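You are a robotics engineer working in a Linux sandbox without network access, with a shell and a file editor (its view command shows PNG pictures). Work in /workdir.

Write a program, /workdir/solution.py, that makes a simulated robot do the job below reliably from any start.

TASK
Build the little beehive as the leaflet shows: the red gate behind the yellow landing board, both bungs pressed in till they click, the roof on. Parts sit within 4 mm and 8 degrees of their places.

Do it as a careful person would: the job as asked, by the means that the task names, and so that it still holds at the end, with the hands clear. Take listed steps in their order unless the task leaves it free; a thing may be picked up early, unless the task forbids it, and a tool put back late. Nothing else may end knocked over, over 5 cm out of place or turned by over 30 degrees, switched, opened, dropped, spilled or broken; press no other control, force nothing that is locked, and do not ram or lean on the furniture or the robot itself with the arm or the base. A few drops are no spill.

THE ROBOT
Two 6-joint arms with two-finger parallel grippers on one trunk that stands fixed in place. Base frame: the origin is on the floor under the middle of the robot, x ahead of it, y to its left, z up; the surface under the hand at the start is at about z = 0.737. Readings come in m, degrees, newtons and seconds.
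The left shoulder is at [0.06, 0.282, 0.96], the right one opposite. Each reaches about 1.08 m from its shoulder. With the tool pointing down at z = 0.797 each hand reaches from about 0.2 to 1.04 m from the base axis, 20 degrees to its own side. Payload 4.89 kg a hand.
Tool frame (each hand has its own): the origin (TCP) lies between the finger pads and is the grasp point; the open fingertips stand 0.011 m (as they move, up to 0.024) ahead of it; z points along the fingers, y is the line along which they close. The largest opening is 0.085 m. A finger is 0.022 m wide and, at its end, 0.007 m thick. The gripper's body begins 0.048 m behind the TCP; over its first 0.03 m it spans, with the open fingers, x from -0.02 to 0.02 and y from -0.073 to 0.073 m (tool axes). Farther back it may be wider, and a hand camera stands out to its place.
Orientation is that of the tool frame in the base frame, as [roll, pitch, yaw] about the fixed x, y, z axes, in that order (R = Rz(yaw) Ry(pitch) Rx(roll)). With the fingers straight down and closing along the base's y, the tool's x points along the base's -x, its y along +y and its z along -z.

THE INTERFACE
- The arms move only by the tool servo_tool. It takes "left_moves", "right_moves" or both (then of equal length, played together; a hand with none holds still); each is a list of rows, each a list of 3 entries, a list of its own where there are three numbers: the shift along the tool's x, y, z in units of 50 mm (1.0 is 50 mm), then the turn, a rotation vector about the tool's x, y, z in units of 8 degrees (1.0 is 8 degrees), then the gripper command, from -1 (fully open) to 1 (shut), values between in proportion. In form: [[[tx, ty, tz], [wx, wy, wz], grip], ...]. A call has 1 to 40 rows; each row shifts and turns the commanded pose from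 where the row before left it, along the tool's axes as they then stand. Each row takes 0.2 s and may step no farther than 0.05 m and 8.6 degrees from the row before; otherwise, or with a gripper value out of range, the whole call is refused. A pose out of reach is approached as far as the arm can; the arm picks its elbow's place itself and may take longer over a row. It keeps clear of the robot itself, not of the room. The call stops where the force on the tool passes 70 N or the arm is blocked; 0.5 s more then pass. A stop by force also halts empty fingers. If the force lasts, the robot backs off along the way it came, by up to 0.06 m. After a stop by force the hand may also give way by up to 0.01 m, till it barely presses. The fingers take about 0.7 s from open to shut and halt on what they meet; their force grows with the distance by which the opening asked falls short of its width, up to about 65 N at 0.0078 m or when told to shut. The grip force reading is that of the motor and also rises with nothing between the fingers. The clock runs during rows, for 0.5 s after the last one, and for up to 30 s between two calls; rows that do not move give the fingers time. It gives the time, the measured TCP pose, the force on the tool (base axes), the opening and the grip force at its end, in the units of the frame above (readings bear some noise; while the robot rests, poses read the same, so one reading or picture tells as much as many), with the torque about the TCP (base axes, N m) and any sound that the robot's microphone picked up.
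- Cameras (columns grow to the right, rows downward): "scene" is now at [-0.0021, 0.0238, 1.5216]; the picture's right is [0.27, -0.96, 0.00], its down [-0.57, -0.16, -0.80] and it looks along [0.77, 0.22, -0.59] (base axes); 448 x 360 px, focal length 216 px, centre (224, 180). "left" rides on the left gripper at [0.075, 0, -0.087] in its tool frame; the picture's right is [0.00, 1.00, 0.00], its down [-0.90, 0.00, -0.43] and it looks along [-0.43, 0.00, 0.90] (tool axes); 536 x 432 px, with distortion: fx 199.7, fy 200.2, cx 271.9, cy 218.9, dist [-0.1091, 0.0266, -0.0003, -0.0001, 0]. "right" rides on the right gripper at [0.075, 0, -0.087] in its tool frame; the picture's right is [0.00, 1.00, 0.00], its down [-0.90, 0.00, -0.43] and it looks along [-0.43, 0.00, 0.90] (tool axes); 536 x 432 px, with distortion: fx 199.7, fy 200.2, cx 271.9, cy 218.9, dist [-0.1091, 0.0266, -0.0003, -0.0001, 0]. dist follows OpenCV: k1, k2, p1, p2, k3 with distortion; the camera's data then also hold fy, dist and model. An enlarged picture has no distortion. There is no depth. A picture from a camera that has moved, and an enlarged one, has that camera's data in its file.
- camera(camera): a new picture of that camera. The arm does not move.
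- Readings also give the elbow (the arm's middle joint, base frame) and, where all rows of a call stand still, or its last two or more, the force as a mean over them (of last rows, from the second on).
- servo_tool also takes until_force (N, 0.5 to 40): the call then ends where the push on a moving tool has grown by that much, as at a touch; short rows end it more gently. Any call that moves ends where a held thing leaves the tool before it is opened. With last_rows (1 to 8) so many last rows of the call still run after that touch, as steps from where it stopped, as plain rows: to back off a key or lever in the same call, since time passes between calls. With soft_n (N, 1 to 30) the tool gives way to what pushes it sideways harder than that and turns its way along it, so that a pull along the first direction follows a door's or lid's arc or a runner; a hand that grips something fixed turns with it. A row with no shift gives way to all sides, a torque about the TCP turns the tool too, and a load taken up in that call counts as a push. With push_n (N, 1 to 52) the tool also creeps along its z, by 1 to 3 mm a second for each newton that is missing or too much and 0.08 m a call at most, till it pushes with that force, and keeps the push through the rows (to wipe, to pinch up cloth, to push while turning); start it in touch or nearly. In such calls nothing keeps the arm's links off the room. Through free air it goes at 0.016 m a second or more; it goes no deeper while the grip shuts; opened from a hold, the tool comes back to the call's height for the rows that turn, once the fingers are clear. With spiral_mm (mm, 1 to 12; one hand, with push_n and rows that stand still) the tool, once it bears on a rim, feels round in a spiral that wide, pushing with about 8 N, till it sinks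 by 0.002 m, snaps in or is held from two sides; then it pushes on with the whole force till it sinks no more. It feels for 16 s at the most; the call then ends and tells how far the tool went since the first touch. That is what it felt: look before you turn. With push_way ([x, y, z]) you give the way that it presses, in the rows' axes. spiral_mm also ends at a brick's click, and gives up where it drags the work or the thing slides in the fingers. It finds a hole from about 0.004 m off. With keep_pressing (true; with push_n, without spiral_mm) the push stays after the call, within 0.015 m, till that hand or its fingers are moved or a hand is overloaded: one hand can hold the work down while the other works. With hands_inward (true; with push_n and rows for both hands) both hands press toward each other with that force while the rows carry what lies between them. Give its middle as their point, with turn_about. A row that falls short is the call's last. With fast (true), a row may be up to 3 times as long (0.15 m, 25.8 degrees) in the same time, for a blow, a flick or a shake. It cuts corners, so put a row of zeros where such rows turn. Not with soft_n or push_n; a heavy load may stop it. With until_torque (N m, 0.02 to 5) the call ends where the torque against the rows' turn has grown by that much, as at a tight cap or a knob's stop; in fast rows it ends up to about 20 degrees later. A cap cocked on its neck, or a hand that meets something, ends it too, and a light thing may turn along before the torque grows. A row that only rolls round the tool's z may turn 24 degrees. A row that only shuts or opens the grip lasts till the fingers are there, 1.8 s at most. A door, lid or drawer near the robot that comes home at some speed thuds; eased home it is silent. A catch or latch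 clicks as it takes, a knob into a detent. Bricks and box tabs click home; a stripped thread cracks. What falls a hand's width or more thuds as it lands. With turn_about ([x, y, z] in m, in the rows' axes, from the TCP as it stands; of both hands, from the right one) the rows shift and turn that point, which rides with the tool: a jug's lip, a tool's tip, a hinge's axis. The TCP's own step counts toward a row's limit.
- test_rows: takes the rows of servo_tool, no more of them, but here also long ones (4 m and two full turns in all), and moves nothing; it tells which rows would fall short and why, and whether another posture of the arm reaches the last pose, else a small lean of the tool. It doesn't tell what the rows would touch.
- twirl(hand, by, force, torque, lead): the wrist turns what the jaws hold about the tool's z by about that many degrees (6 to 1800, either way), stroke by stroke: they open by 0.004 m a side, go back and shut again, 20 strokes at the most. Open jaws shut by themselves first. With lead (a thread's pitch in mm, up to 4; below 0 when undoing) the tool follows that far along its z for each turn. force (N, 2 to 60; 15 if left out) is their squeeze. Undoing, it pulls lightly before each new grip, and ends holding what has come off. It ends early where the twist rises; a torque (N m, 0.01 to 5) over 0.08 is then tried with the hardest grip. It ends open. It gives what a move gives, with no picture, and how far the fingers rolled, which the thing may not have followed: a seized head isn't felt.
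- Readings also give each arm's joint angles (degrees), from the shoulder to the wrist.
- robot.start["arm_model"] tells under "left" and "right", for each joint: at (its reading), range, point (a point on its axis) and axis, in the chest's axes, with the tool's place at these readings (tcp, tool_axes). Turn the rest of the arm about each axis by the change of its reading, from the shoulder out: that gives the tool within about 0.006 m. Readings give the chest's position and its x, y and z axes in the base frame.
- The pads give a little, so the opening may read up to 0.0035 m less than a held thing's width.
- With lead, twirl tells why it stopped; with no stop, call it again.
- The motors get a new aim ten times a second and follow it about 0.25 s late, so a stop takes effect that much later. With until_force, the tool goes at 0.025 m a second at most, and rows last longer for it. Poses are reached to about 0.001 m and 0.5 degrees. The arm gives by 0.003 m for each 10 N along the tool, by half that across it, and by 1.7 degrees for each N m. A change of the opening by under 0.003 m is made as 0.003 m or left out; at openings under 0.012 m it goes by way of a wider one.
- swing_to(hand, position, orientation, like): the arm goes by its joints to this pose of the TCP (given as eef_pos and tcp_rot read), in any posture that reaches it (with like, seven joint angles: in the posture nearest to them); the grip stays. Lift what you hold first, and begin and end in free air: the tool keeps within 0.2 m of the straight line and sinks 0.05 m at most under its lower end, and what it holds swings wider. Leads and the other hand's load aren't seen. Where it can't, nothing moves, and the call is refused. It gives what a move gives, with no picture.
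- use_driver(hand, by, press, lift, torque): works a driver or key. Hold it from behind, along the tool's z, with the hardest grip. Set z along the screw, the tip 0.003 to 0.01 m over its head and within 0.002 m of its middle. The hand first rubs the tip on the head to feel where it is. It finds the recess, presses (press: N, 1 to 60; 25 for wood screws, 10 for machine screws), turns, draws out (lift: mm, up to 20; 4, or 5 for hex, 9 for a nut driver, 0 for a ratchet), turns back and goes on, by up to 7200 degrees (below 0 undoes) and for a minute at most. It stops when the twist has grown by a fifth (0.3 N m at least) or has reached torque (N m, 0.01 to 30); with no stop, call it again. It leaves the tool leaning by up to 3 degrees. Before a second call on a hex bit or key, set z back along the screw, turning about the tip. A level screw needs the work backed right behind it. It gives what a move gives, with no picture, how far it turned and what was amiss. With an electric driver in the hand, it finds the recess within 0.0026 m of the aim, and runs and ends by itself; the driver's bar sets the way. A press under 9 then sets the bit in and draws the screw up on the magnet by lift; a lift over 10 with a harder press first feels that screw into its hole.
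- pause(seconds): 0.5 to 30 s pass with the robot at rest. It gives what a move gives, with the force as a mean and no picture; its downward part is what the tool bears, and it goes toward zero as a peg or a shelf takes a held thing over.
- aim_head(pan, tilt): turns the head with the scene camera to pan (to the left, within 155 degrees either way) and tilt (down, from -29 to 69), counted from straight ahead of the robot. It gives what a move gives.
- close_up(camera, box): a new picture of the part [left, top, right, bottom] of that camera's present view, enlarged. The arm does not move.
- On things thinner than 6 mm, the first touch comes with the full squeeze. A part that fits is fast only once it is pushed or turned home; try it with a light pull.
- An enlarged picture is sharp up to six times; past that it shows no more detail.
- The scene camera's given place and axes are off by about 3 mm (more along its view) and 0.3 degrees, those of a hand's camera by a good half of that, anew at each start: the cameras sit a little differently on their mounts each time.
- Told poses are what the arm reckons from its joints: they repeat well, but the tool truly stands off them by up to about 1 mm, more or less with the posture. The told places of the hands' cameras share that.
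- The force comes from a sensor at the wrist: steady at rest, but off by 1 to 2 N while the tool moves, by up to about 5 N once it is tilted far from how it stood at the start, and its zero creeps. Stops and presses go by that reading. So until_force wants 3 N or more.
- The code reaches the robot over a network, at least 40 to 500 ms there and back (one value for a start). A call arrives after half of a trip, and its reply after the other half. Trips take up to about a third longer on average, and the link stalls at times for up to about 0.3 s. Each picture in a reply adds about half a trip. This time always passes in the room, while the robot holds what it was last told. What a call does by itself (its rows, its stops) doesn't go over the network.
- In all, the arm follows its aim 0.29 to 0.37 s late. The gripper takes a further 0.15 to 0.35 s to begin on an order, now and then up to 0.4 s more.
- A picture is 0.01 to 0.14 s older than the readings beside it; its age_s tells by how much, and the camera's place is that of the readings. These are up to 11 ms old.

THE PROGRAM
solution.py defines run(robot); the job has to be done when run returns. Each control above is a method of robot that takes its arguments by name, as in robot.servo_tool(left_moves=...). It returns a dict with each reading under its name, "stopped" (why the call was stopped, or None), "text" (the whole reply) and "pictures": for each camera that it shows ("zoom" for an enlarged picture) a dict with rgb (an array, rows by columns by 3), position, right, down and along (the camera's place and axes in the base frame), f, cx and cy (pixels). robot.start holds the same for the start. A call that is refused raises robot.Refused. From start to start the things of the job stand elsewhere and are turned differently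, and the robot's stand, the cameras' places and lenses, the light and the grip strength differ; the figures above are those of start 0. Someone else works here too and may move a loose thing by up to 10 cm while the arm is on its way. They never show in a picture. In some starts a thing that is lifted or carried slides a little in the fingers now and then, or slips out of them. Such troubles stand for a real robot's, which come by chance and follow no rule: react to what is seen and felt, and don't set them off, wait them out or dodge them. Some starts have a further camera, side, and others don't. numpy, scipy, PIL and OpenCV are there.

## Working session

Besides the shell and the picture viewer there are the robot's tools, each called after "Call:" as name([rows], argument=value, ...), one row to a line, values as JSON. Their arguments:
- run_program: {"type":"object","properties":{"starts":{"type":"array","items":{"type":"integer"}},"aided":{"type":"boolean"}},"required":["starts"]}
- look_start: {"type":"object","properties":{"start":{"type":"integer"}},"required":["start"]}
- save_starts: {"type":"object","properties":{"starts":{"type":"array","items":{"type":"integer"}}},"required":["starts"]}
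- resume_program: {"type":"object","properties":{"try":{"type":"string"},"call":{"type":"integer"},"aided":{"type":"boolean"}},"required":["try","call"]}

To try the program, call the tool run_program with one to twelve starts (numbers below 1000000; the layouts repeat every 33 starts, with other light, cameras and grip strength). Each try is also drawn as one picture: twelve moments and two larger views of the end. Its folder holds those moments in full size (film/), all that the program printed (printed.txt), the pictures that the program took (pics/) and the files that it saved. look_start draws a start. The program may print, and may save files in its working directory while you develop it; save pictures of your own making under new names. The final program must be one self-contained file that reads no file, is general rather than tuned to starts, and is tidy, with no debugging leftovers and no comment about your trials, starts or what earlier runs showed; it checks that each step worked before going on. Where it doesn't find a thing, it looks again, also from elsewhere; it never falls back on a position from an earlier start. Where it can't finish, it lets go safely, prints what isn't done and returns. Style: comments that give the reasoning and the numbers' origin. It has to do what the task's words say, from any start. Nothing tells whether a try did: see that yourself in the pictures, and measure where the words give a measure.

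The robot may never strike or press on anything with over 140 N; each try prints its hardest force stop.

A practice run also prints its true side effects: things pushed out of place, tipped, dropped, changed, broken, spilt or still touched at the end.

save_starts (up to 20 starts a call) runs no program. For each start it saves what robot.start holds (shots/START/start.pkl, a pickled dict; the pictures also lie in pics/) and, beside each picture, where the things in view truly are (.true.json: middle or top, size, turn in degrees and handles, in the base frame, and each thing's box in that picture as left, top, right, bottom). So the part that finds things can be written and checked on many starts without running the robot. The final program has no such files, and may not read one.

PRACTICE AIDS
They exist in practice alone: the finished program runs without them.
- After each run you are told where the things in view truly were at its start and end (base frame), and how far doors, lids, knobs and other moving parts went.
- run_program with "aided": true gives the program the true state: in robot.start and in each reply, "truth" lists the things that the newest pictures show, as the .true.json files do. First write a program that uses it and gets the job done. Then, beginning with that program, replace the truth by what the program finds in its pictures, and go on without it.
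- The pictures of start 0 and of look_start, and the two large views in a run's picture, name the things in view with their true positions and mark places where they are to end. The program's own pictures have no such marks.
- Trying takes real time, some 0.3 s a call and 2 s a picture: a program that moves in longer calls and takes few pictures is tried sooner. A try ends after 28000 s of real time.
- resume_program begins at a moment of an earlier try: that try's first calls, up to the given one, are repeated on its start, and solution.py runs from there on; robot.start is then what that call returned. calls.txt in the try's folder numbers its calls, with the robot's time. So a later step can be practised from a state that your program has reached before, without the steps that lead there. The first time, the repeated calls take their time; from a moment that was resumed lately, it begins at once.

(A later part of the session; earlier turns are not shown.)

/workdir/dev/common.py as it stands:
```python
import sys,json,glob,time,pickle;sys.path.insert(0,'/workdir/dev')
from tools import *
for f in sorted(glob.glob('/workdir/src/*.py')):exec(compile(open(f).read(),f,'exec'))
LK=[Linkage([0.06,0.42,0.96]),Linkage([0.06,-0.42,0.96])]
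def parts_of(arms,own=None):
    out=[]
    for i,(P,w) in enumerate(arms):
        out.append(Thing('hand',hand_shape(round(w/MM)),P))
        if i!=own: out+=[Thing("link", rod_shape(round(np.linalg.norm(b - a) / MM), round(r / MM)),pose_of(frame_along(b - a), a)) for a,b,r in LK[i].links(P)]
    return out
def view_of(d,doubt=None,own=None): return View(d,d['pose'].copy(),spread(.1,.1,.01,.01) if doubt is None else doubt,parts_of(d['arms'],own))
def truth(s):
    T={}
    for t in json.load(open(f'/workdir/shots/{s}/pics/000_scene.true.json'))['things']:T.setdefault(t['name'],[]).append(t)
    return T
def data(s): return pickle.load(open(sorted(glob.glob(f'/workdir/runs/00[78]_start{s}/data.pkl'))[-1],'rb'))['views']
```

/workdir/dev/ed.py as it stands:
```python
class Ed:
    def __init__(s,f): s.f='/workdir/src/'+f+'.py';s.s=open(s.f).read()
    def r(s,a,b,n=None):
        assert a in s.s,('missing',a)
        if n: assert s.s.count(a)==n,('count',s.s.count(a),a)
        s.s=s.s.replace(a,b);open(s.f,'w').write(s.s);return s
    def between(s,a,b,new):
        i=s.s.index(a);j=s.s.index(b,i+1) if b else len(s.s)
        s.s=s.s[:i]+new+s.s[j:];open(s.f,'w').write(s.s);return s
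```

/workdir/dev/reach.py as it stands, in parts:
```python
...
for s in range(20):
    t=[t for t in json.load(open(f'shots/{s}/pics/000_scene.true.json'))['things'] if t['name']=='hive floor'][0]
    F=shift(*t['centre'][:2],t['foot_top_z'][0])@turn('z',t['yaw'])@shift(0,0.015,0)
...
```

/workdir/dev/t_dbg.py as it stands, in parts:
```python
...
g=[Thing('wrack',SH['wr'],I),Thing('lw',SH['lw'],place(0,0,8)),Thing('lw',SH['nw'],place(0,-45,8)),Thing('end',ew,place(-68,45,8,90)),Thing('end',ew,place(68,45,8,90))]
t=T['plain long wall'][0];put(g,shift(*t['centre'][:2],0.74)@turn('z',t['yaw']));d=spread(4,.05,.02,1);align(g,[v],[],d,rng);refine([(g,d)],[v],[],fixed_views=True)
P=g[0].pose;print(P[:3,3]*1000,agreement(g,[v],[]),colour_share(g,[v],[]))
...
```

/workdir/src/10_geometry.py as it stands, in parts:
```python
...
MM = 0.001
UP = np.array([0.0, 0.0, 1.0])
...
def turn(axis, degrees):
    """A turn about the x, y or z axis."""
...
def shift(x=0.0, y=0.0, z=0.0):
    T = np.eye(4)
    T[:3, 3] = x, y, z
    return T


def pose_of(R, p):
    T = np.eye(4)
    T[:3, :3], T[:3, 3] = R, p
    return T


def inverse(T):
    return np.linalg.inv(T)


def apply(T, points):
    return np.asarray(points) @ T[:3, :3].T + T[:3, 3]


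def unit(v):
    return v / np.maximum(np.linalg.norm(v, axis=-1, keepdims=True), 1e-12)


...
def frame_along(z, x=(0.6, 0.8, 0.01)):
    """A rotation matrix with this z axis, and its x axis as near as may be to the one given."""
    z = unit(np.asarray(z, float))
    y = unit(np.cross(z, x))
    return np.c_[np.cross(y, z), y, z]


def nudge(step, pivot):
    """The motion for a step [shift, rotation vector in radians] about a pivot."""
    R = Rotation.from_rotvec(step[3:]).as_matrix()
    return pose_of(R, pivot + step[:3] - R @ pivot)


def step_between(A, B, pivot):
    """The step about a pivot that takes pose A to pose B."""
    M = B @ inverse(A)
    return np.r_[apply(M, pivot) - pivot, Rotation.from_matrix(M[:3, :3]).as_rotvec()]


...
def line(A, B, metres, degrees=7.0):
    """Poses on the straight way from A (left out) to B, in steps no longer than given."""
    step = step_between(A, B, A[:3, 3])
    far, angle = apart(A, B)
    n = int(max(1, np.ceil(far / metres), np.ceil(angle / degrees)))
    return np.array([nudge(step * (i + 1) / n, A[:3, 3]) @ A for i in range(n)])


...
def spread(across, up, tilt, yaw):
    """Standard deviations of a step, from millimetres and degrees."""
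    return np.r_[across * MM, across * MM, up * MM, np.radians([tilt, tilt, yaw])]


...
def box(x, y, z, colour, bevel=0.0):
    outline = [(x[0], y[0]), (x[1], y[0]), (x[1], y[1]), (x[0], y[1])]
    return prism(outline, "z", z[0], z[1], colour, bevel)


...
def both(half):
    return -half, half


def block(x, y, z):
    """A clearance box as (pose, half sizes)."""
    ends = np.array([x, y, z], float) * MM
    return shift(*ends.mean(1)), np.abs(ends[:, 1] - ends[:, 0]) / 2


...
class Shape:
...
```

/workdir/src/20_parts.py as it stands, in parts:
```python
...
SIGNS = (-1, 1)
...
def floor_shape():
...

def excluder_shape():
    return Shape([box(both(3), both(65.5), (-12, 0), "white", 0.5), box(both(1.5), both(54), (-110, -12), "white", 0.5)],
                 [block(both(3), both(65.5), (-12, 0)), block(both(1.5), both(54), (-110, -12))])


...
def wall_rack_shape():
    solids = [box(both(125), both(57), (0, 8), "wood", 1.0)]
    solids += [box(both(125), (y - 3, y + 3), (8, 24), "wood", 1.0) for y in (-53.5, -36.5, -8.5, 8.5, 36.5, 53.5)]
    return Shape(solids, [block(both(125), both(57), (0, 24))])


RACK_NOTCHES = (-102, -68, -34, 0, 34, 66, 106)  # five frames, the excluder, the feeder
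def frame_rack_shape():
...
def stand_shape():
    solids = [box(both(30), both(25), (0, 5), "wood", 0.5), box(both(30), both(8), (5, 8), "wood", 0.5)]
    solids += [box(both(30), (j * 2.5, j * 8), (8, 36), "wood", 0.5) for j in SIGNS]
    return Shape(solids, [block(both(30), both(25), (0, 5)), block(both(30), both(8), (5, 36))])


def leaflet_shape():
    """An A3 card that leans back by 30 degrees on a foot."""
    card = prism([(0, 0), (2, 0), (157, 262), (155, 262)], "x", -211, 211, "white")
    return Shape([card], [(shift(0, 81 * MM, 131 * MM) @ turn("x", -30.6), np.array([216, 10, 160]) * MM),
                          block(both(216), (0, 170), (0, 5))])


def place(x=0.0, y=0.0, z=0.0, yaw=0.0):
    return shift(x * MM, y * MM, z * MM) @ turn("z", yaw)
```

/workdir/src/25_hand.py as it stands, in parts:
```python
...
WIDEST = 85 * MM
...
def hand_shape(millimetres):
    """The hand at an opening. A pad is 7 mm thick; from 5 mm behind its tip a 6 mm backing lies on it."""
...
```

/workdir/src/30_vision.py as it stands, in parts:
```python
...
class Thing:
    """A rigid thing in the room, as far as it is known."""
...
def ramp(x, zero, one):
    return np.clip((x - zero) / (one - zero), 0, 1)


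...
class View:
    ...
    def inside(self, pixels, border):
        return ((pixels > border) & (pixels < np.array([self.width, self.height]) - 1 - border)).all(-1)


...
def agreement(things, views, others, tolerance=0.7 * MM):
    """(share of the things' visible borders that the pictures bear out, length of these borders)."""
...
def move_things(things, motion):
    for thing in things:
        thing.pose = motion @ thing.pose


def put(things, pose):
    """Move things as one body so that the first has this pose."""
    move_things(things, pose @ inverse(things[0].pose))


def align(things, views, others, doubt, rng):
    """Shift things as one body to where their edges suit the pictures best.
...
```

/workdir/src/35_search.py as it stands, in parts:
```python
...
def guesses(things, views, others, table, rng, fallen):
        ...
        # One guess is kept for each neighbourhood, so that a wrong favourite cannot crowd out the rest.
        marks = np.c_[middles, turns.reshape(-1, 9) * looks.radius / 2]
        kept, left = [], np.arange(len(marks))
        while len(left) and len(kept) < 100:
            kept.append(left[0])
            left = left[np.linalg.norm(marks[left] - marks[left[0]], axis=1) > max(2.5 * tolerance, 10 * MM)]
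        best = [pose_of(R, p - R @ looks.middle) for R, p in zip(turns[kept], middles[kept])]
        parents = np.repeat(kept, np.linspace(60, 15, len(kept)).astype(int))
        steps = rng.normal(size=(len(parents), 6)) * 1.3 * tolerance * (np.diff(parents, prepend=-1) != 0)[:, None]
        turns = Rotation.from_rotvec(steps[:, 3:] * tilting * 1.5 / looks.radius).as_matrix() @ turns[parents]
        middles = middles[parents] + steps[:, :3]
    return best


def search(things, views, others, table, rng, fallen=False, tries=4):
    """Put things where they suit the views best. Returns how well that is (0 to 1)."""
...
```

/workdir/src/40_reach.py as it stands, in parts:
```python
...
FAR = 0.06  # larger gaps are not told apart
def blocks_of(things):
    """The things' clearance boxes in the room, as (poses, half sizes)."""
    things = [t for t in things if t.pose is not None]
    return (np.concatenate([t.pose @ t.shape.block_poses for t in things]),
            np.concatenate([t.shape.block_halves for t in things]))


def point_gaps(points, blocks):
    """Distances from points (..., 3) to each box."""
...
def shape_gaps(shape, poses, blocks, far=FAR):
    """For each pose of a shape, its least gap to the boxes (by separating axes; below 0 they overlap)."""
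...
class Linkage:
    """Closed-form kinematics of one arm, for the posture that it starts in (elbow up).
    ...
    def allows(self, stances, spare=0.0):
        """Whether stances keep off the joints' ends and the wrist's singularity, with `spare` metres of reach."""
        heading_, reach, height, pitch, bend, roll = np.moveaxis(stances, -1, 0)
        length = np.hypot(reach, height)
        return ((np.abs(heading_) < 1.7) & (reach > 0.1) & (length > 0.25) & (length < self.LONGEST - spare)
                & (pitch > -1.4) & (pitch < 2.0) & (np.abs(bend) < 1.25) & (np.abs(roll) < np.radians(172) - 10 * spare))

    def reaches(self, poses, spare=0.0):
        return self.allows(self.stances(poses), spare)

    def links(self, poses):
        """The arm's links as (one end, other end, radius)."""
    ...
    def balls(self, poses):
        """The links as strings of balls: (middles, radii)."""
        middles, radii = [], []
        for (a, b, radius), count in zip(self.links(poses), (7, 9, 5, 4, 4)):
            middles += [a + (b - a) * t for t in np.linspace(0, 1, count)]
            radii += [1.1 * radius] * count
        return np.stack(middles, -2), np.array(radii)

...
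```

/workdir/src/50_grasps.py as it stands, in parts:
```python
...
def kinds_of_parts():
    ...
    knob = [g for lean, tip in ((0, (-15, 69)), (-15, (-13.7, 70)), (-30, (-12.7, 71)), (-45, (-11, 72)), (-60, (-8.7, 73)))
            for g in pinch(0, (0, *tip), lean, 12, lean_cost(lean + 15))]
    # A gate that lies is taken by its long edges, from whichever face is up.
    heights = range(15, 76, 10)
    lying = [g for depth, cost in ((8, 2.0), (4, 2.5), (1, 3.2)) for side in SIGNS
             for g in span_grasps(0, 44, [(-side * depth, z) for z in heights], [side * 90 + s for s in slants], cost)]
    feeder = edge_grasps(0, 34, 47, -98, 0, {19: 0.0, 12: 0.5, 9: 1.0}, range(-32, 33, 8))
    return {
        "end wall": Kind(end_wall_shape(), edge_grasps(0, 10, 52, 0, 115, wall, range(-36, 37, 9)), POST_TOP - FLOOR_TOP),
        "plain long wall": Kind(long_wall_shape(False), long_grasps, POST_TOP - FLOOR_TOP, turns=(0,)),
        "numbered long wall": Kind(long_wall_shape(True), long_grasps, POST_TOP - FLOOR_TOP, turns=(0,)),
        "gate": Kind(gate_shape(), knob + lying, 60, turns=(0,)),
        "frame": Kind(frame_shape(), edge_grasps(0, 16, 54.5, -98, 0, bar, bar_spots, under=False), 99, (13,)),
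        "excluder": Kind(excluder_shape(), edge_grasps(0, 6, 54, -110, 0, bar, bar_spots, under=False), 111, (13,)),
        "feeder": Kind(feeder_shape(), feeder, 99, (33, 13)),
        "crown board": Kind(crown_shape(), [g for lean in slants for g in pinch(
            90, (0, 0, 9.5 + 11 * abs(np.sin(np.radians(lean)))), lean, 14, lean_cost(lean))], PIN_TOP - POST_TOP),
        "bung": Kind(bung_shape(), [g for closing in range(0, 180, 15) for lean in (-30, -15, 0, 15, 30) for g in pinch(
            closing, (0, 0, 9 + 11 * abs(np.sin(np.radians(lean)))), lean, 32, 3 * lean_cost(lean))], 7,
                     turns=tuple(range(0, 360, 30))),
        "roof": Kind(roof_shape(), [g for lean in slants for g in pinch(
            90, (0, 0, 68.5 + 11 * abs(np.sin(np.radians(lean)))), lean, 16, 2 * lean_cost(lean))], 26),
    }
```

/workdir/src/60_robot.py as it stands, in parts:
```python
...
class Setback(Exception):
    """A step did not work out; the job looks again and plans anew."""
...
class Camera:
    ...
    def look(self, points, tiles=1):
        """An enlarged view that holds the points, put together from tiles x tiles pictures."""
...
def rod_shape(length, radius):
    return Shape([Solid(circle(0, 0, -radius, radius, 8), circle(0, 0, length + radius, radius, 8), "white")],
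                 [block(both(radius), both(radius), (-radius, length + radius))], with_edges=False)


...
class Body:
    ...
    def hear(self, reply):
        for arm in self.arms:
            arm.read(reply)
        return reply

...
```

```bash
cd /workdir && sed -i 's/(np.diff(parents, prepend=-1) != 0)/(np.diff(parents, prepend=-1) == 0)/' src/35_search.py && python3 dev/t_search.py 0 1 2 3 5 7 9 10 14 15 17 19
```

```text
0 8s [0.7  1.21] wall-79:86,86,85,86 frames-91:75,75,75,75 roof101:86,86,87,81 floor-88:74,64,74,72 crown-84:91,91,91,92 leaflet-82:88,83,83,85 stand-68:56,56,40,56 b199:99,99,100,99 b24:86,89,90,91 gate8:76,78,92,57
1 8s [1.26 0.69] wall-82:74,75,38,35 frames-86:65,66,65,65 roof-86:83,83,83,84 floor-4:74,65,74,73 crown-89:61,61,61,61 leaflet-86:76,77,70,72 stand107:35,36,13,26 b1-26:75,76,75,75 b2-96:67,75,72,70 gate-69:67,77,95,92
2 8s [0.69 1.2 ] wall-81:86,86,31,39 frames-77:57,59,59,59 roof-87:90,89,89,89 floor-166:83,78,83,66 crown102:83,83,83,83 leaflet-83:69,70,78,73 stand96:94,93,93,94 b149:95,95,95,95 b2106:97,97,97,97 gate108:98,100,99,98
3 8s [1.2  0.69] wall-102:73,75,75,73 frames-66:60,61,60,60 roof82:81,79,81,81 floor-95:79,66,78,78 crown83:80,80,80,80 leaflet-97:69,63,65,68 stand-112:66,65,44,44 b1173:93,92,90,91 b2-141:85,85,84,86 gate-90:72,82,69,76
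5 8s [0.88 0.7 ] wall-85:73,73,72,34 frames-80:56,56,57,57 roof91:31,34,33,32 floor-95:64,63,54,55 crown-90:73,73,74,73 leaflet-87:53,50,57,57 stand76:56,56,23,28 b1-17:82,78,81,80 b2162:74,75,75,73 gate-101:85,78,91,92
7 7s [1.19 0.69] wall-108:80,79,78,33 frames-74:50,50,50,50 roof-92:90,90,84,89 floor-102:77,66,78,77 crown85:79,79,79,78 leaflet-95:73,76,75,75 stand-92:88,88,82,76 b1174:90,90,92,90 b2146:85,84,84,86 gate153:86,88,90,82
9 7s [1.26 0.69] wall-86:74,74,34,32 frames-99:75,75,75,42 roof87:91,90,90,91 floor86:72,62,62,71 crown83:81,82,81,82 leaflet-96:68,68,69,69 stand-112:57,57,33,32 b125:88,88,87,88 b2-81:87,87,86,87 gate-177:87,62,88,88
10 8s [1.22 0.7 ] wall-105:87,87,39,37 frames-105:74,74,74,74 roof86:69,69,59,69 floor89:78,78,38,78 crown78:83,83,83,83 leaflet-100:92,92,91,91 stand-67:50,51,52,48 b1-59:91,91,91,95 b2-54:91,91,91,91 gate-70:83,72,79,87
14 8s [0.69 1.2 ] wall-84:80,79,79,80 frames-64:56,44,57,56 roof-83:87,87,87,86 floor-67:81,70,80,79 crown106:87,88,87,90 leaflet-85:47,54,55,51 stand95:94,94,95,95 b1-97:93,95,94,94 b2-52:95,95,93,95 gate99:71,87,70,87
15 9s [1.2 0.7] wall-83:83,83,40,36 frames-116:64,63,64,64 roof86:91,91,91,91 floor-5:71,66,71,66 crown-92:69,69,68,67 leaflet-93:72,72,72,72 stand-70:54,53,40,35 b1-94:75,82,79,79 b2-18:66,73,70,66 gate-74:28,80,47,81
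17 8s [1.22 0.7 ] wall-95:85,85,85,85 frames-77:57,59,57,57 roof85:86,86,86,59 floor-12:74,66,65,74 crown85:77,77,77,75 leaflet-95:84,84,84,84 stand-97:52,41,60,46 b1-88:94,91,93,91 b249:91,91,91,89 gate-100:97,84,77,87
19 8s [0.69 1.26] wall-85:81,82,37,81 frames-50:50,49,49,50 roof-84:85,84,85,84 floor-79:81,70,81,81 crown101:67,66,66,66 leaflet-90:79,78,78,78 stand125:9,19,9,8 b1-55:78,79,80,78 b2176:80,81,76,80 gate70:99,97,91,82
```

```bash
cd /workdir && python3 - <<'E'
import sys;sys.path.insert(0,'/workdir/dev')
from ed import Ed
e=Ed('35_search')
e.r('''axis=2) < 0.1) & view.inside(pixels, 0)
        labels = ndimage.label(ndimage.binary_opening(same, iterations=2))[0]
        top = labels == 1 + np.bincount(labels.ravel(), minlength=2)[1:].argmax()
''','''axis=2) < 0.17) & view.inside(pixels, 0)
        labels = ndimage.label(ndimage.binary_opening(same, iterations=4))[0]
        areas = np.bincount(labels.ravel(), labels.ravel() > 0)
        top = areas[labels] >= 0.1 * areas.max()
''').r("The top is the largest patch of the colour","The top is made up of the large patches of the colour")
e.r('''    SEARCHLOG.append([round(r[0], 2) for r in results])
''','''    note('search', things[0].name, fallen, [round(float(r[0]), 2) for r in results])  #D
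''').r("SEARCHLOG=[]\n","")
e=Ed('30_vision')
e.r('''def refine(bodies''','''def align_view(view, things, others, millimetres, rng):
    """Shift a view, rather than the things, to where they suit it best."""
    before = things[0].pose
    align(things, [view], others, spread(millimetres, millimetres, 0.01, 0.01), rng)
    move_things([*things, view], before @ inverse(things[0].pose))


def refine(bodies''')
e=Ed('50_grasps')
e.r('''        self.grasps, self.widths, self.costs = poses[free], widths[free], costs[free]
''','''        self.grasps, self.widths, self.costs = poses[free], widths[free], costs[free]

    def blindness(self, grasps):
        """0 to 1: a hand's camera that stands right over the part cannot see how its lower end meets the guides."""
        eyes = (grasps @ np.array([75 * MM, 0, -87 * MM, 1]))[:, :2]
        return ramp(np.maximum(self.shape.low[:2] - eyes, eyes - self.shape.high[:2]).max(1), 30 * MM, 10 * MM)
''')
e=Ed('60_robot')
e.between('class Arm:','class Body:','''class Arm:
    def __init__(self, body, side):
        self.body, self.side = body, side
        start = body.robot.start
        self.linkage = Linkage(np.add(start["chest position"], start["arm_model"][side]["point"][0]))
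        self.outward = np.sign(self.linkage.base[1])
        # Parked here, the arm hides nothing of the table from the head and leaves the other arm room.
        self.parking = shift(0.5, 0.55 * self.outward, 1.17) @ turn("y", 180)
        self.held = self.hold = self.width = None  # the part in the fingers, its pose in the tool frame, its width
        self.bias = np.zeros(6)  # the step from the told pose to where the pictures put the tool
        self.asked = WIDEST
        self.read(start)
        self.camera = Camera(body, side, spread(2, 2, 0.2, 0.2), self)

    def read(self, reply):
        self.told = pose_of(Rotation.from_euler("xyz", reply[self.side + "_tcp_rot"], degrees=True).as_matrix(),
                            reply[self.side + "_eef_pos"])
        self.force = np.array(reply[self.side + "_force"])
        self.opening = float(np.clip(reply[self.side + "_grip_width"], 0, WIDEST))
        self.rebias(self.bias)

    def rebias(self, bias):
        self.bias = bias
        self.pose = nudge(bias, self.told[:3, 3]) @ self.told
        if self.held:
            self.held.pose = self.pose @ self.hold

    def locate(self, view):
        """Take the tool's pose, and with it the hold, from a fitted view of its camera."""
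        pose = view.pose @ inverse(self.camera.mount)
        if self.held:
            self.hold = inverse(pose) @ self.held.pose
        self.rebias(step_between(self.told, pose, self.told[:3, 3]))

    def take(self, part):
        self.held, self.hold, self.width = part, inverse(self.pose) @ part.pose, self.opening
        part.carrier = self

    def hand(self):
        return Thing("hand", hand_shape(round(self.opening / MM)), self.pose)

    def limbs(self, pose=None):
        return [Thing("link", rod_shape(round(np.linalg.norm(b - a) / MM), round(radius / MM)),
                      pose_of(frame_along(b - a), a))
                for a, b, radius in self.linkage.links(self.pose if pose is None else pose)]

    def follow(self, poses, rest=0, **options):
        """Lead the tool through the poses, then let it rest for some rows. Returns why it stopped early, or None.

        Rows count from the measured pose, so that the arm's steady sag does not add up.
        """
        told = np.array([nudge(-self.bias, T[:3, 3]) @ T for T in (self.pose, *poses)])
        grip = float(1 - 2 * self.asked / WIDEST)
        rows = [[(T[:3, 3] / 0.05).tolist(), (Rotation.from_matrix(T[:3, :3]).as_rotvec(degrees=True) / 8).tolist(), grip]
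                for T in inverse(told[:-1]) @ told[1:]] + [[[0, 0, 0], [0, 0, 0], grip]] * rest
        for first in range(0, len(rows), 40):
            reply = self.body.robot.servo_tool(**{self.side + "_moves": rows[first:first + 40]}, **options)
            self.body.hear(reply)
            moved(self, poses, len(rows), options, reply)  #D
            if self.held and self.opening < 0.5 * self.width:
                part, self.held = self.held, None
                part.carrier, part.fallen = None, True
                raise Setback(f"the {part.name} slipped out of the fingers")
            if reply["stopped"]:
                return reply["stopped"]
        return None

    def glide(self, target, stride=15 * MM, **options):
        return self.follow(line(self.pose, target, stride), rest=1, **options)

    def settle(self, target, points, within):
        """Go to a pose close by, again and again till the points (tool frame) are sideways within so many metres."""
        for _ in range(4):
            if np.linalg.norm((apply(target, points) - apply(self.pose, points))[:, :2], axis=1).max() < within:
                break
            self.glide(target, 4 * MM)

    def set_fingers(self, opening):
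        self.asked = float(np.clip(opening, 0, WIDEST))
        self.follow([], rest=3)


''')
e.r('''        for arm in self.arms:
            arm.read(reply)
        return reply
''','''        for arm in self.arms:
            arm.read(reply)
        self.clicks += "click" in str(reply.get("sound", ""))
''').r('''        self.robot = robot
''','''        self.robot, self.clicks = robot, 0
''')
E
cat > src/70_room.py <<'E'


# ----------------------------------------------------------------------------
# What is known of the things on the table
# ----------------------------------------------------------------------------

STANDING = spread(3, 0.3, 0.03, 1.5)  # doubt about a thing that stands on the table
LOOSE = spread(2, 2, 1.5, 1.5)  # about a part in a rack, in the hive or in the fingers
SEEN = 0.5  # a thing counts as seen where this share of its outline is borne out


class Part(Thing):
    def __init__(self, name, kind, pose, carrier=None):
        super().__init__(name, kind.shape, pose)
        self.kind, self.carrier = kind, carrier
        self.home, self.anchors = None, []  # its pose in the hive, and the parts there that guide it

    def seat(self):
        """Where it belongs, as the parts that guide it stand now."""
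        first, *rest = (anchor.pose @ inverse(anchor.home) @ self.home for anchor in self.anchors)
        return nudge(step_between(first, rest[0], first[:3, 3]) / 2, first[:3, 3]) @ first if rest else first


class Room:
    def __init__(self, body):
        self.body, self.rng = body, np.random.default_rng(0)
        kinds = kinds_of_parts()
        self.floor, self.wall_rack, self.frame_rack, self.stand, self.leaflet = fixtures = [
            Thing(name, shape, place()) for name, shape in (
                ("hive floor", floor_shape()), ("wall rack", wall_rack_shape()), ("frame rack", frame_rack_shape()),
                ("gate's stand", stand_shape()), ("leaflet", leaflet_shape()))]
        self.floor.home = place()
        kit = [("end wall", place(i * 68, 45, 8, 90), self.wall_rack) for i in SIGNS]
        kit += [("plain long wall", place(0, 0, 8), self.wall_rack), ("numbered long wall", place(0, -45, 8), self.wall_rack),
                ("gate", place(z=8), self.stand)]
        kit += [(name, place(x, 0, 126), self.frame_rack)
                for name, x in zip(["frame"] * 5 + ["excluder", "feeder"], RACK_NOTCHES)]
        kit += [(name, place(), None) for name in ("crown board", "bung", "bung", "roof")]
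        self.parts = [Part(name, kinds[name], pose, carrier) for name, pose, carrier in kit]
        self.everything = fixtures + self.parts
        self.unseen = set(self.everything)
        self.trunk = Thing("trunk", Shape([box((-300, 150), both(200), (0, 1700), "dark")],
                                          [block((-300, 150), both(200), (0, 1700))], with_edges=False), place())
        self.table = None

    def named(self, name):
        return [part for part in self.parts if part.name == name]

    def known(self, without=()):
        return [thing for thing in self.everything if thing not in self.unseen and thing not in without]

    def group(self, base, without=()):
        """A thing with all that stands in it."""
        return [base] + [part for part in self.parts if part.carrier is base and part not in without]

    def obstacles(self, without=()):
        return self.known(without) + [self.table.thing, self.trunk]

    def overview(self):
        """The head's view of all that the arms can reach, and a little more."""
        corners = [(x, y, z) for x in (0.4, 1.2) for y in (-0.5, 0.8) for z in (0.74, 0.8)]
        return self.body.head.look(np.array(corners), tiles=2)

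    def take_stock(self, views):
        """Check the things on the table against the views, and search for those that are not where they were."""
        bases = [self.wall_rack, self.frame_rack, *self.named("roof"), self.floor, *self.named("crown board"),
                 self.leaflet, self.stand, *self.parts]  # large things first: what they explain is left out after them
        bases = list(dict.fromkeys(bases))
        for base in bases:
            if base.carrier is None and base not in self.unseen and not self._still_there(self.group(base), views):
                self.unseen |= set(self.group(base))
        for base in bases:
            if base.carrier is None and base in self.unseen:
                things = self.group(base)
                if base is self.stand and len(things) > 1:
                    if not self._search(things, views, 0.62):  # the gate may have been left beside its stand
                        things[1].carrier, things[1].fallen = None, True
                        self._search(things[1:], views)
                        self._search(things[:1], views)
                else:
                    self._search(things, views)
        snap('stock', views, self.known())  #D

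    def _still_there(self, things, views):
        before = things[0].pose
        refine([(things, LOOSE / 2 if things[0].fallen else STANDING / 2)], views, self.known(), (1.5, 0.8), fixed_views=True)
        share, length = agreement(things, views, self.known())
        note('still', things[0].name, round(share, 2), round(length, 2))  #D
        put(things, before)
        return share > 1.2 * SEEN or length < 0.5 * things[0].shape.radius

    def _search(self, things, views, least=0.4):
        found = search(things, views, self.known(), self.table, self.rng, things[0].fallen) > least
        if found:
            self.unseen -= set(things)
        return found

    def set_height(self, height):
        """With the table's true height, things move along the head's lines of sight."""
        eye = self.body.head.pose[:3, 3]
        for base in [thing for thing in self.known() if thing.carrier is None] + [self.table.thing]:
            ray = base.middle - eye
            move_things(self.group(base), shift(*ray / ray[2] * (height - self.table.height)))
        self.table.height = height

    def study(self, arms, part, base, points, doubt=LOOSE):
        """Fit a part, and the rack or hive at which it is, to new close-ups from these arms and the head.

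        The arms learn from this where they truly stand. Raises Setback if either is not seen.
        """
        for arm in arms:
            arm.rebias(np.zeros(6))
        views = [arm.camera.look(points) for arm in arms] + [self.body.head.look(points)]
        known = self.known()
        bodies = [([part], doubt)] + ([(self.group(base, [part]), STANDING)] if base else [])
        self._lock_on(bodies, views, known)
        guides = [anchor for anchor in part.anchors if base and anchor.carrier is base]
        if guides:  # walls and crown board have some play of their own
            bodies[1] = self.group(base, [part, *guides]), STANDING
            bodies += [([guide], spread(0.5, 0.2, 0.2, 0.2)) for guide in guides]
        covariance = refine(bodies, views, known, (0.8, 0.5, 0.35, 0.3))
        shares = [agreement(things, views, known)[0] for things, _ in bodies[:2]]
        studied(self, arms, part, base, views, shares, covariance)  #D
        for share, (things, _) in zip(shares, bodies):
            if share < SEEN:
                raise Setback(f"the {things[0].name} is not where it was")
        for arm, view in zip(arms, views):
            arm.locate(view)

    def _lock_on(self, bodies, views, known):
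        """Bring bodies and views close enough together for a plain fit."""
        for things, doubt in bodies[::-1]:
            start, results = things[0].pose, []
            for width in (0, 1, 3):
                put(things, start)
                if width:
                    align(things, views, known, doubt * np.where(doubt < STANDING * 1.01, 1, width), self.rng)
                poses = [view.pose for view in views]
                refine([(things, doubt * max(width, 1))], views, known, (2.0, 1.4, 1.0, 0.6))
                results.append((agreement(things, views, known)[0] - 0.01 * width, things[0].pose, [v.pose for v in views]))
                for view, pose in zip(views, poses):
                    view.pose = pose
                if results[-1][0] > (0.9, 0.75, 0, 0)[width]:
                    break
            note('lock', things[0].name, [round(float(r[0]), 2) for r in results])  #D
            _, pose, poses = max(results, key=lambda result: result[0])
            put(things, pose)
            for view, pose in zip(views, poses):
                view.pose = pose
E
cat > src/80_planner.py <<'E'


# ----------------------------------------------------------------------------
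# Planning: ways through the air, grasps, and hand-overs
# ----------------------------------------------------------------------------

STAND_OFF = 50 * MM  # a grasp is looked at and approached from this far back
HOVER = 30 * MM  # a part is brought this far above its guides; the posts' pins take 12 mm of that
LET_GO = 3 * MM  # between the frames the fingers have room to open only this much

Grip = collections.namedtuple("Grip", "arm grasp width")  # grasp: the tool's pose in the part's frame


class Planner:
    def __init__(self, body, room):
        self.body, self.room, self.rng = body, room, room.rng

    # --- ways ---

    def gaps(self, arm, poses):
        """For each tool pose, the room that the arm and its load have."""
        other = self.body.other(arm)
        blocks = blocks_of(self.room.obstacles([arm.held]) + [other.hand()] + other.limbs())
        gaps = arm.linkage.gaps(poses, max(arm.opening, arm.asked), blocks)
        return np.minimum(gaps, shape_gaps(arm.held.shape, poses @ arm.hold, blocks)) if arm.held else gaps

    def way(self, arm, target):
        """Tool poses, one for each row, on a free way to the target; None if none is found."""
        linkage = arm.linkage
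        first, last = linkage.stances(np.array([arm.pose, target]))
        longest = max(linkage.LONGEST, np.hypot(*first[1:3]), np.hypot(*last[1:3]))

        def raised(stance, by):
            stance = stance + [0, 0, by, 0, 0, 0]
            stance[1] = min(stance[1], np.sqrt(max(longest ** 2 - stance[2] ** 2, 0.04)))
            return stance

        lifts = sorted(itertools.product((0, 0.04, 0.1, 0.2), repeat=2), key=sum)
        options = [[raised(first, a), raised(last, b)] for a, b in lifts]
        for _ in range(40):
            via = (first + last) / 2 + self.rng.normal([0, -0.08, 0.1, 0, 0, 0], [0.3, 0.1, 0.1, 0.3, 0.3, 0.5])
            if linkage.allows(via):
                options.append([raised(first, self.rng.uniform(0, 0.1)), via, raised(last, self.rng.uniform(0, 0.1))])
        best, best_room = None, 6 * MM
        for vias in options:
            stances, runs, angles = self._sample(linkage, [first, *vias, last])
            gaps = self.gaps(arm, linkage.poses(stances))
            # Near its ends a way may be as tight as they are, if it leads away from there.
            gone = np.r_[0, np.cumsum(runs + np.radians(angles) * 0.1)]
            excused = gaps >= np.minimum(gaps[0] + 0.25 * gone, gaps[-1] + 0.25 * (gone[-1] - gone)) - 3 * MM
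            room = np.where(excused, FAR, gaps).min()
            if room > best_room:
                # The arm rounds corners by a third of a row's length, so rows are short where room is.
                strides = np.clip(np.minimum(gaps[1:], gaps[:-1]), 10 * MM, 42 * MM)
                rows = np.r_[0, np.cumsum(np.maximum(runs, angles / 7.5 * 42 * MM) / strides + 1e-9)]
                times = np.linspace(0, rows[-1], int(np.ceil(rows[-1])) + 1)[1:]
                best = linkage.poses(np.stack([np.interp(times, rows, column) for column in stances.T], 1))
                best_room = room
            if best_room > 25 * MM:
                break
        return best

    @staticmethod
    def _sample(linkage, corners):
        """Stances about 15 mm or 5 degrees apart along the corners, with the metres and degrees between them."""
        stances = [corners[0]]
        for a, b in zip(corners, corners[1:]):
            count = int(np.ceil(np.linalg.norm((b - a) / [0.02, 0.015, 0.015, 0.06, 0.06, 0.09])))
            stances += list(np.linspace(a, b, count + 1)[1:])
        stances = np.array(stances + [corners[-1]])
        poses = linkage.poses(stances)
        steps = inverse(poses[:-1]) @ poses[1:]
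        return stances, np.linalg.norm(steps[:, :3, 3], axis=1), np.degrees(Rotation.from_matrix(steps[:, :3, :3]).magnitude())

    def viewpoints(self, arm, point, distance, slopes=(60, 45, 75, 30)):
        """Free tool poses from which the hand's camera sees a point past its fingers, the best first."""
        toward = point - arm.linkage.base
        ahead = np.degrees(np.arctan2(toward[1], toward[0]))
        poses = np.array([shift(*point) @ turn("z", ahead + aside) @ turn("y", 90 + slope) @ shift(z=-distance * farther)
                          @ shift(*-arm.camera.mount[:3, 3])
                          for farther in (1, 1.3, 1.7) for slope in slopes for aside in (0, -30, 30, -60, 60)])
        poses = poses[arm.linkage.reaches(poses, 10 * MM)]
        return poses[self.gaps(arm, poses) > 40 * MM] if len(poses) else poses

    # --- grasps ---

    def openings(self, part, grasps, widths, things):
        """For each grasp: the opening that leaves the fingers most room on their way in, and that room."""
        poses = part.pose @ grasps
        around, with_part = blocks_of(things), blocks_of([part, *things])
        openings, rooms = np.zeros(len(poses)), np.zeros(len(poses))
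        for width in np.unique(widths):
            rows = np.flatnonzero(widths == width)
            rows = rows[shape_gaps(hand_shape(round(width / MM)), poses[rows], around, MM) > 0.5 * MM]
            for extra in (24, 14, 8, 5, 3):
                rows = rows[rooms[rows] < (extra / 2 - 0.3) * MM]
                opening = min(width + extra * MM, WIDEST)
                gaps = np.min([shape_gaps(hand_shape(round(opening / MM)), poses[rows] @ shift(z=-back), with_part, 7 * MM)
                               for back in (0, STAND_OFF / 3, STAND_OFF)], axis=0)
                better = gaps > rooms[rows] + 0.3 * MM
                openings[rows[better]], rooms[rows[better]] = opening, gaps[better]
        return openings, rooms

    def lift_for(self, part):
        """How far a part has to go straight up to be clear of what it stands in."""
        around = [t.corners[:, 2].max() for t in self.room.group(part.carrier, [part])] if part.carrier else [0]
        return max(max(around) - part.corners[:, 2].min(), 10 * MM) + 15 * MM

    def pickups(self, part):
        """For each arm, the cost of each of the kind's grasps for taking the part where it is."""
        kind, things = part.kind, self.room.obstacles([part])
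        poses = part.pose @ kind.grasps
        stops = np.array([poses, poses @ shift(z=-STAND_OFF), shift(z=self.lift_for(part)) @ poses])
        costs = {arm: self._reach_costs(arm, stops, blocks_of(things)) for arm in self.body.arms}
        rows = np.isfinite(list(costs.values())).any(0)
        rooms = np.zeros(len(poses))
        rooms[rows] = self.openings(part, kind.grasps[rows], kind.widths[rows], things)[1]
        return {arm: np.where(rooms > MM, cost + 1.5 * ramp(rooms, 5 * MM, MM), np.inf) for arm, cost in costs.items()}

    @staticmethod
    def _reach_costs(arm, stops, blocks, spare=4 * MM):
        """For each column of tool poses: infinite if the arm cannot take them all, and more near its limits."""
        linkage = arm.linkage
        stances = linkage.stances(stops)
        costs = np.where(linkage.allows(stances, spare).all(0), 0.6 * ~linkage.allows(stances, 15 * MM).all(0), np.inf)
        rows = np.flatnonzero(np.isfinite(costs))
        costs[rows[linkage.link_gaps(stops[0, rows], blocks) < 5 * MM]] = np.inf
        return costs

    @staticmethod
    def drops(poses, widths, blocks):
        """For each tool pose at a seat: how far above it the fingers have room to let go (infinite if over 10 mm)."""
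        drops = np.full(len(poses), np.inf)
        for width in np.unique(widths):
            rows, hand = np.flatnonzero(widths == width), hand_shape(round((width + LET_GO) / MM))
            for drop in np.arange(10, 0, -1.5) * MM:
                rows = rows[shape_gaps(hand, shift(z=drop) @ poses[rows], blocks, MM) > 0.3 * MM]
                drops[rows] = drop
        return drops

    def landings(self, part, grasps, widths, arms, spare=4 * MM):
        """For each arm and grasp: (the cost of putting the part in so, the part's turn, its drop)."""
        kind, blocks = part.kind, blocks_of(self.room.obstacles([part]))
        costs, drops = [], []
        for angle in kind.turns:
            poses = part.seat() @ turn("z", angle) @ grasps
            stops = np.array([poses, shift(z=kind.travel + HOVER) @ poses])
            reach = np.array([self._reach_costs(arm, stops, blocks, spare) for arm in arms])
            rows = np.isfinite(reach).any(0)
            drops.append(np.full(len(poses), np.inf))
            drops[-1][rows] = self.drops(poses[rows], widths[rows], blocks)
            costs.append(reach + 0.15 * drops[-1] / MM + kind.blindness(grasps))
        best = np.argmin(costs, axis=0)
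        return {arm: (np.min(costs, axis=0)[i], np.take(kind.turns, best[i]), np.array(drops)[best[i], np.arange(len(grasps))])
                for i, arm in enumerate(arms)}

    def landing(self, arm):
        """(turn, drop) with which the arm can put in what it holds as it holds it, or None."""
        cost, angle, drop = self.landings(arm.held, inverse(arm.hold)[None], np.array([arm.width]), [arm], -4 * MM)[arm]
        return (angle[0], drop[0]) if np.isfinite(cost[0]) else None

    # --- hand-overs ---

    def route(self, part):
        """The cheapest series of up to three grips, on alternate arms, that takes the part to its seat."""
        kind, arms = part.kind, self.body.arms
        grasps, widths, costs = kind.grasps, kind.widths, kind.costs
        lands = {arm: found[0] for arm, found in self.landings(part, grasps, widths, arms).items()}
        if part.carrier in arms:  # the present hold is one more grasp, and the only one to begin with
            grasps = np.concatenate([grasps, inverse(part.carrier.hold)[None]])
            widths, costs = np.r_[widths, part.carrier.width], np.r_[costs, 0]
            lands = {arm: np.r_[lands[arm], np.inf] for arm in arms}
            takes = {arm: np.r_[np.full(len(kind.costs), np.inf), 0 if arm is part.carrier else np.inf] for arm in arms}
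        else:
            takes = self.pickups(part)
        least = [(lands[arm] + costs).min() for arm in arms]
        passing = 3.0  # the cost of a hand-over
        queue = []  # (least total cost, unfinished, cost so far, ((arm, grasp), ...))

        def offer(cost, chain):
            side, index = chain[-1]
            onward = min(least[1 - side], passing + least[side] if len(chain) == 1 else np.inf)
            for unfinished, total in enumerate((cost + lands[arms[side]][index], cost + passing + onward)):
                if np.isfinite(total) and len(chain) + unfinished <= 3:
                    heapq.heappush(queue, (total, unfinished, cost, chain))

        for side, index in np.argwhere(np.isfinite([takes[arm] for arm in arms])):
            offer(takes[arms[side]][index] + costs[index], ((side, index),))
        done = set()
        for _ in range(3000):
            if not queue:
                break
            _, unfinished, cost, chain = heapq.heappop(queue)
            grips = [Grip(arms[side], grasps[index], widths[index]) for side, index in chain]
            if (unfinished and chain[-1] in done) or (len(chain) > 1 and self.meeting(part, *grips[-2:]) is None):
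                continue
            if not unfinished:
                note('route', part.name, round(cost, 2), [(g.arm.side, describe(g.grasp)) for g in grips])  #D
                return grips
            done.add(chain[-1])
            rooms = self._room_between_hands(grips[-1], kind)
            for index in np.flatnonzero(rooms > 7 * MM):
                offer(cost + passing + costs[index] + ramp(rooms[index], 15 * MM, 7 * MM), chain + ((1 - chain[-1][0], index),))
        return None

    @staticmethod
    def taking_opening(width):
        return min(width + 18 * MM, WIDEST)

    def _room_between_hands(self, grip, kind):
        """For each of the kind's grasps, the gap between that hand and the one that holds the part."""
        blocks = blocks_of([Thing("hand", hand_shape(round(opening / MM)), grip.grasp @ shift(z=-back))
                            for opening, back in ((grip.width, 0), (self.taking_opening(grip.width), 0),
                                                  (self.taking_opening(grip.width), STAND_OFF))])
        rooms = np.full(len(kind.grasps), 15 * MM)
        for width, back in itertools.product(np.unique(kind.widths), (0, STAND_OFF)):
            rows = (kind.widths == width) & (rooms > 7 * MM)
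            hand = hand_shape(round(self.taking_opening(width) / MM))
            rooms[rows] = np.minimum(rooms[rows], shape_gaps(hand, kind.grasps[rows] @ shift(z=-back), blocks, 15 * MM))
        return rooms

    def meeting(self, part, giver, taker):
        """A pose of the part in which both arms can hold it, each from its own side; None if there is none."""
        left, right = (apply(grip.grasp, (0, 0, -Linkage.TOOL)) for grip in sorted((giver, taker), key=lambda g: -g.arm.outward))
        across = unit(left - right)
        upward = (left + right) / 2 - part.shape.middle + 0.01 * UP
        upward = unit(upward - across * (upward @ across))
        facing = pose_of(np.array([np.cross(across, upward), across, upward]), 0) @ shift(*-part.shape.middle)
        poses = shift(z=self.room.table.height) @ MEETINGS @ facing
        for grip, back in itertools.product((giver, taker), (0, STAND_OFF)):
            poses = poses[grip.arm.linkage.reaches(poses @ grip.grasp @ shift(z=-back), 15 * MM)]
        things = self.room.obstacles([part])
        for pose in poses[:12]:
            tool = pose @ giver.grasp
            giving = [Thing("hand", hand_shape(round(giver.width / MM)), tool)] + giver.arm.limbs(tool)
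            taking = np.array([pose @ taker.grasp, pose @ taker.grasp @ shift(z=-STAND_OFF)])
            if (taker.arm.linkage.link_gaps(taking, blocks_of(giving)).min() > 25 * MM
                    and taker.arm.linkage.gaps(taking, taker.width, blocks_of(things + giving[1:])).min() > 25 * MM
                    and giver.arm.linkage.gaps(tool[None], giver.width, blocks_of(things))[0] > 25 * MM
                    and shape_gaps(part.shape, pose[None], blocks_of(things))[0] > 25 * MM):
                return pose
        return None


# Places for hand-overs, above the table's near half: the plainest come first.
MEETINGS = np.array([shift(0.6, 0.05, 0.3) @ turn("z", yaw) @ turn("x", roll) @ turn("y", pitch)
                     for yaw, roll, pitch in sorted(itertools.product((0, -25, 25), (0, -25, 25), (0, -25, -50, -80, 25)),
                                                    key=np.linalg.norm)])
E
python3 - <<'E'
import sys;sys.path.insert(0,'/workdir/dev')
from ed import Ed
Ed('10_geometry').r("import functools\nimport itertools","import collections\nimport functools\nimport heapq\nimport itertools")
Ed('30_vision').r('''that it moves with
''','''that it moves with
        self.fallen = False  # whether it may lie any way up
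''').r('''        self.pose, self.doubt, self.robot_parts = pose, doubt, list(robot_parts)
''','''        self.pose, self.told, self.doubt, self.robot_parts = pose, pose, doubt, list(robot_parts)
''').r("+ [rig[0].pose for rig in rigs]","+ [rig[0].told for rig in rigs]")
Ed('40_reach').between('    def gaps(self',None,'''    def link_gaps(self, poses, blocks):
        """For each tool pose, the least gap of forearm and wrist to the boxes, less 10 mm for their rough shapes."""
        middles, radii = self.balls(poses)
        return (point_gaps(middles[:, 7:], blocks) - radii[7:, None]).min((1, 2)) - 10 * MM

    def gaps(self, poses, opening, blocks):
        return np.minimum(self.link_gaps(poses, blocks), shape_gaps(hand_shape(round(opening / MM)), poses, blocks))
''').r("reshape(*points.shape[:-1], -1, 3)","reshape(*points.shape[:-1], len(poses), 3)")
E
```

```text
(no output)
```

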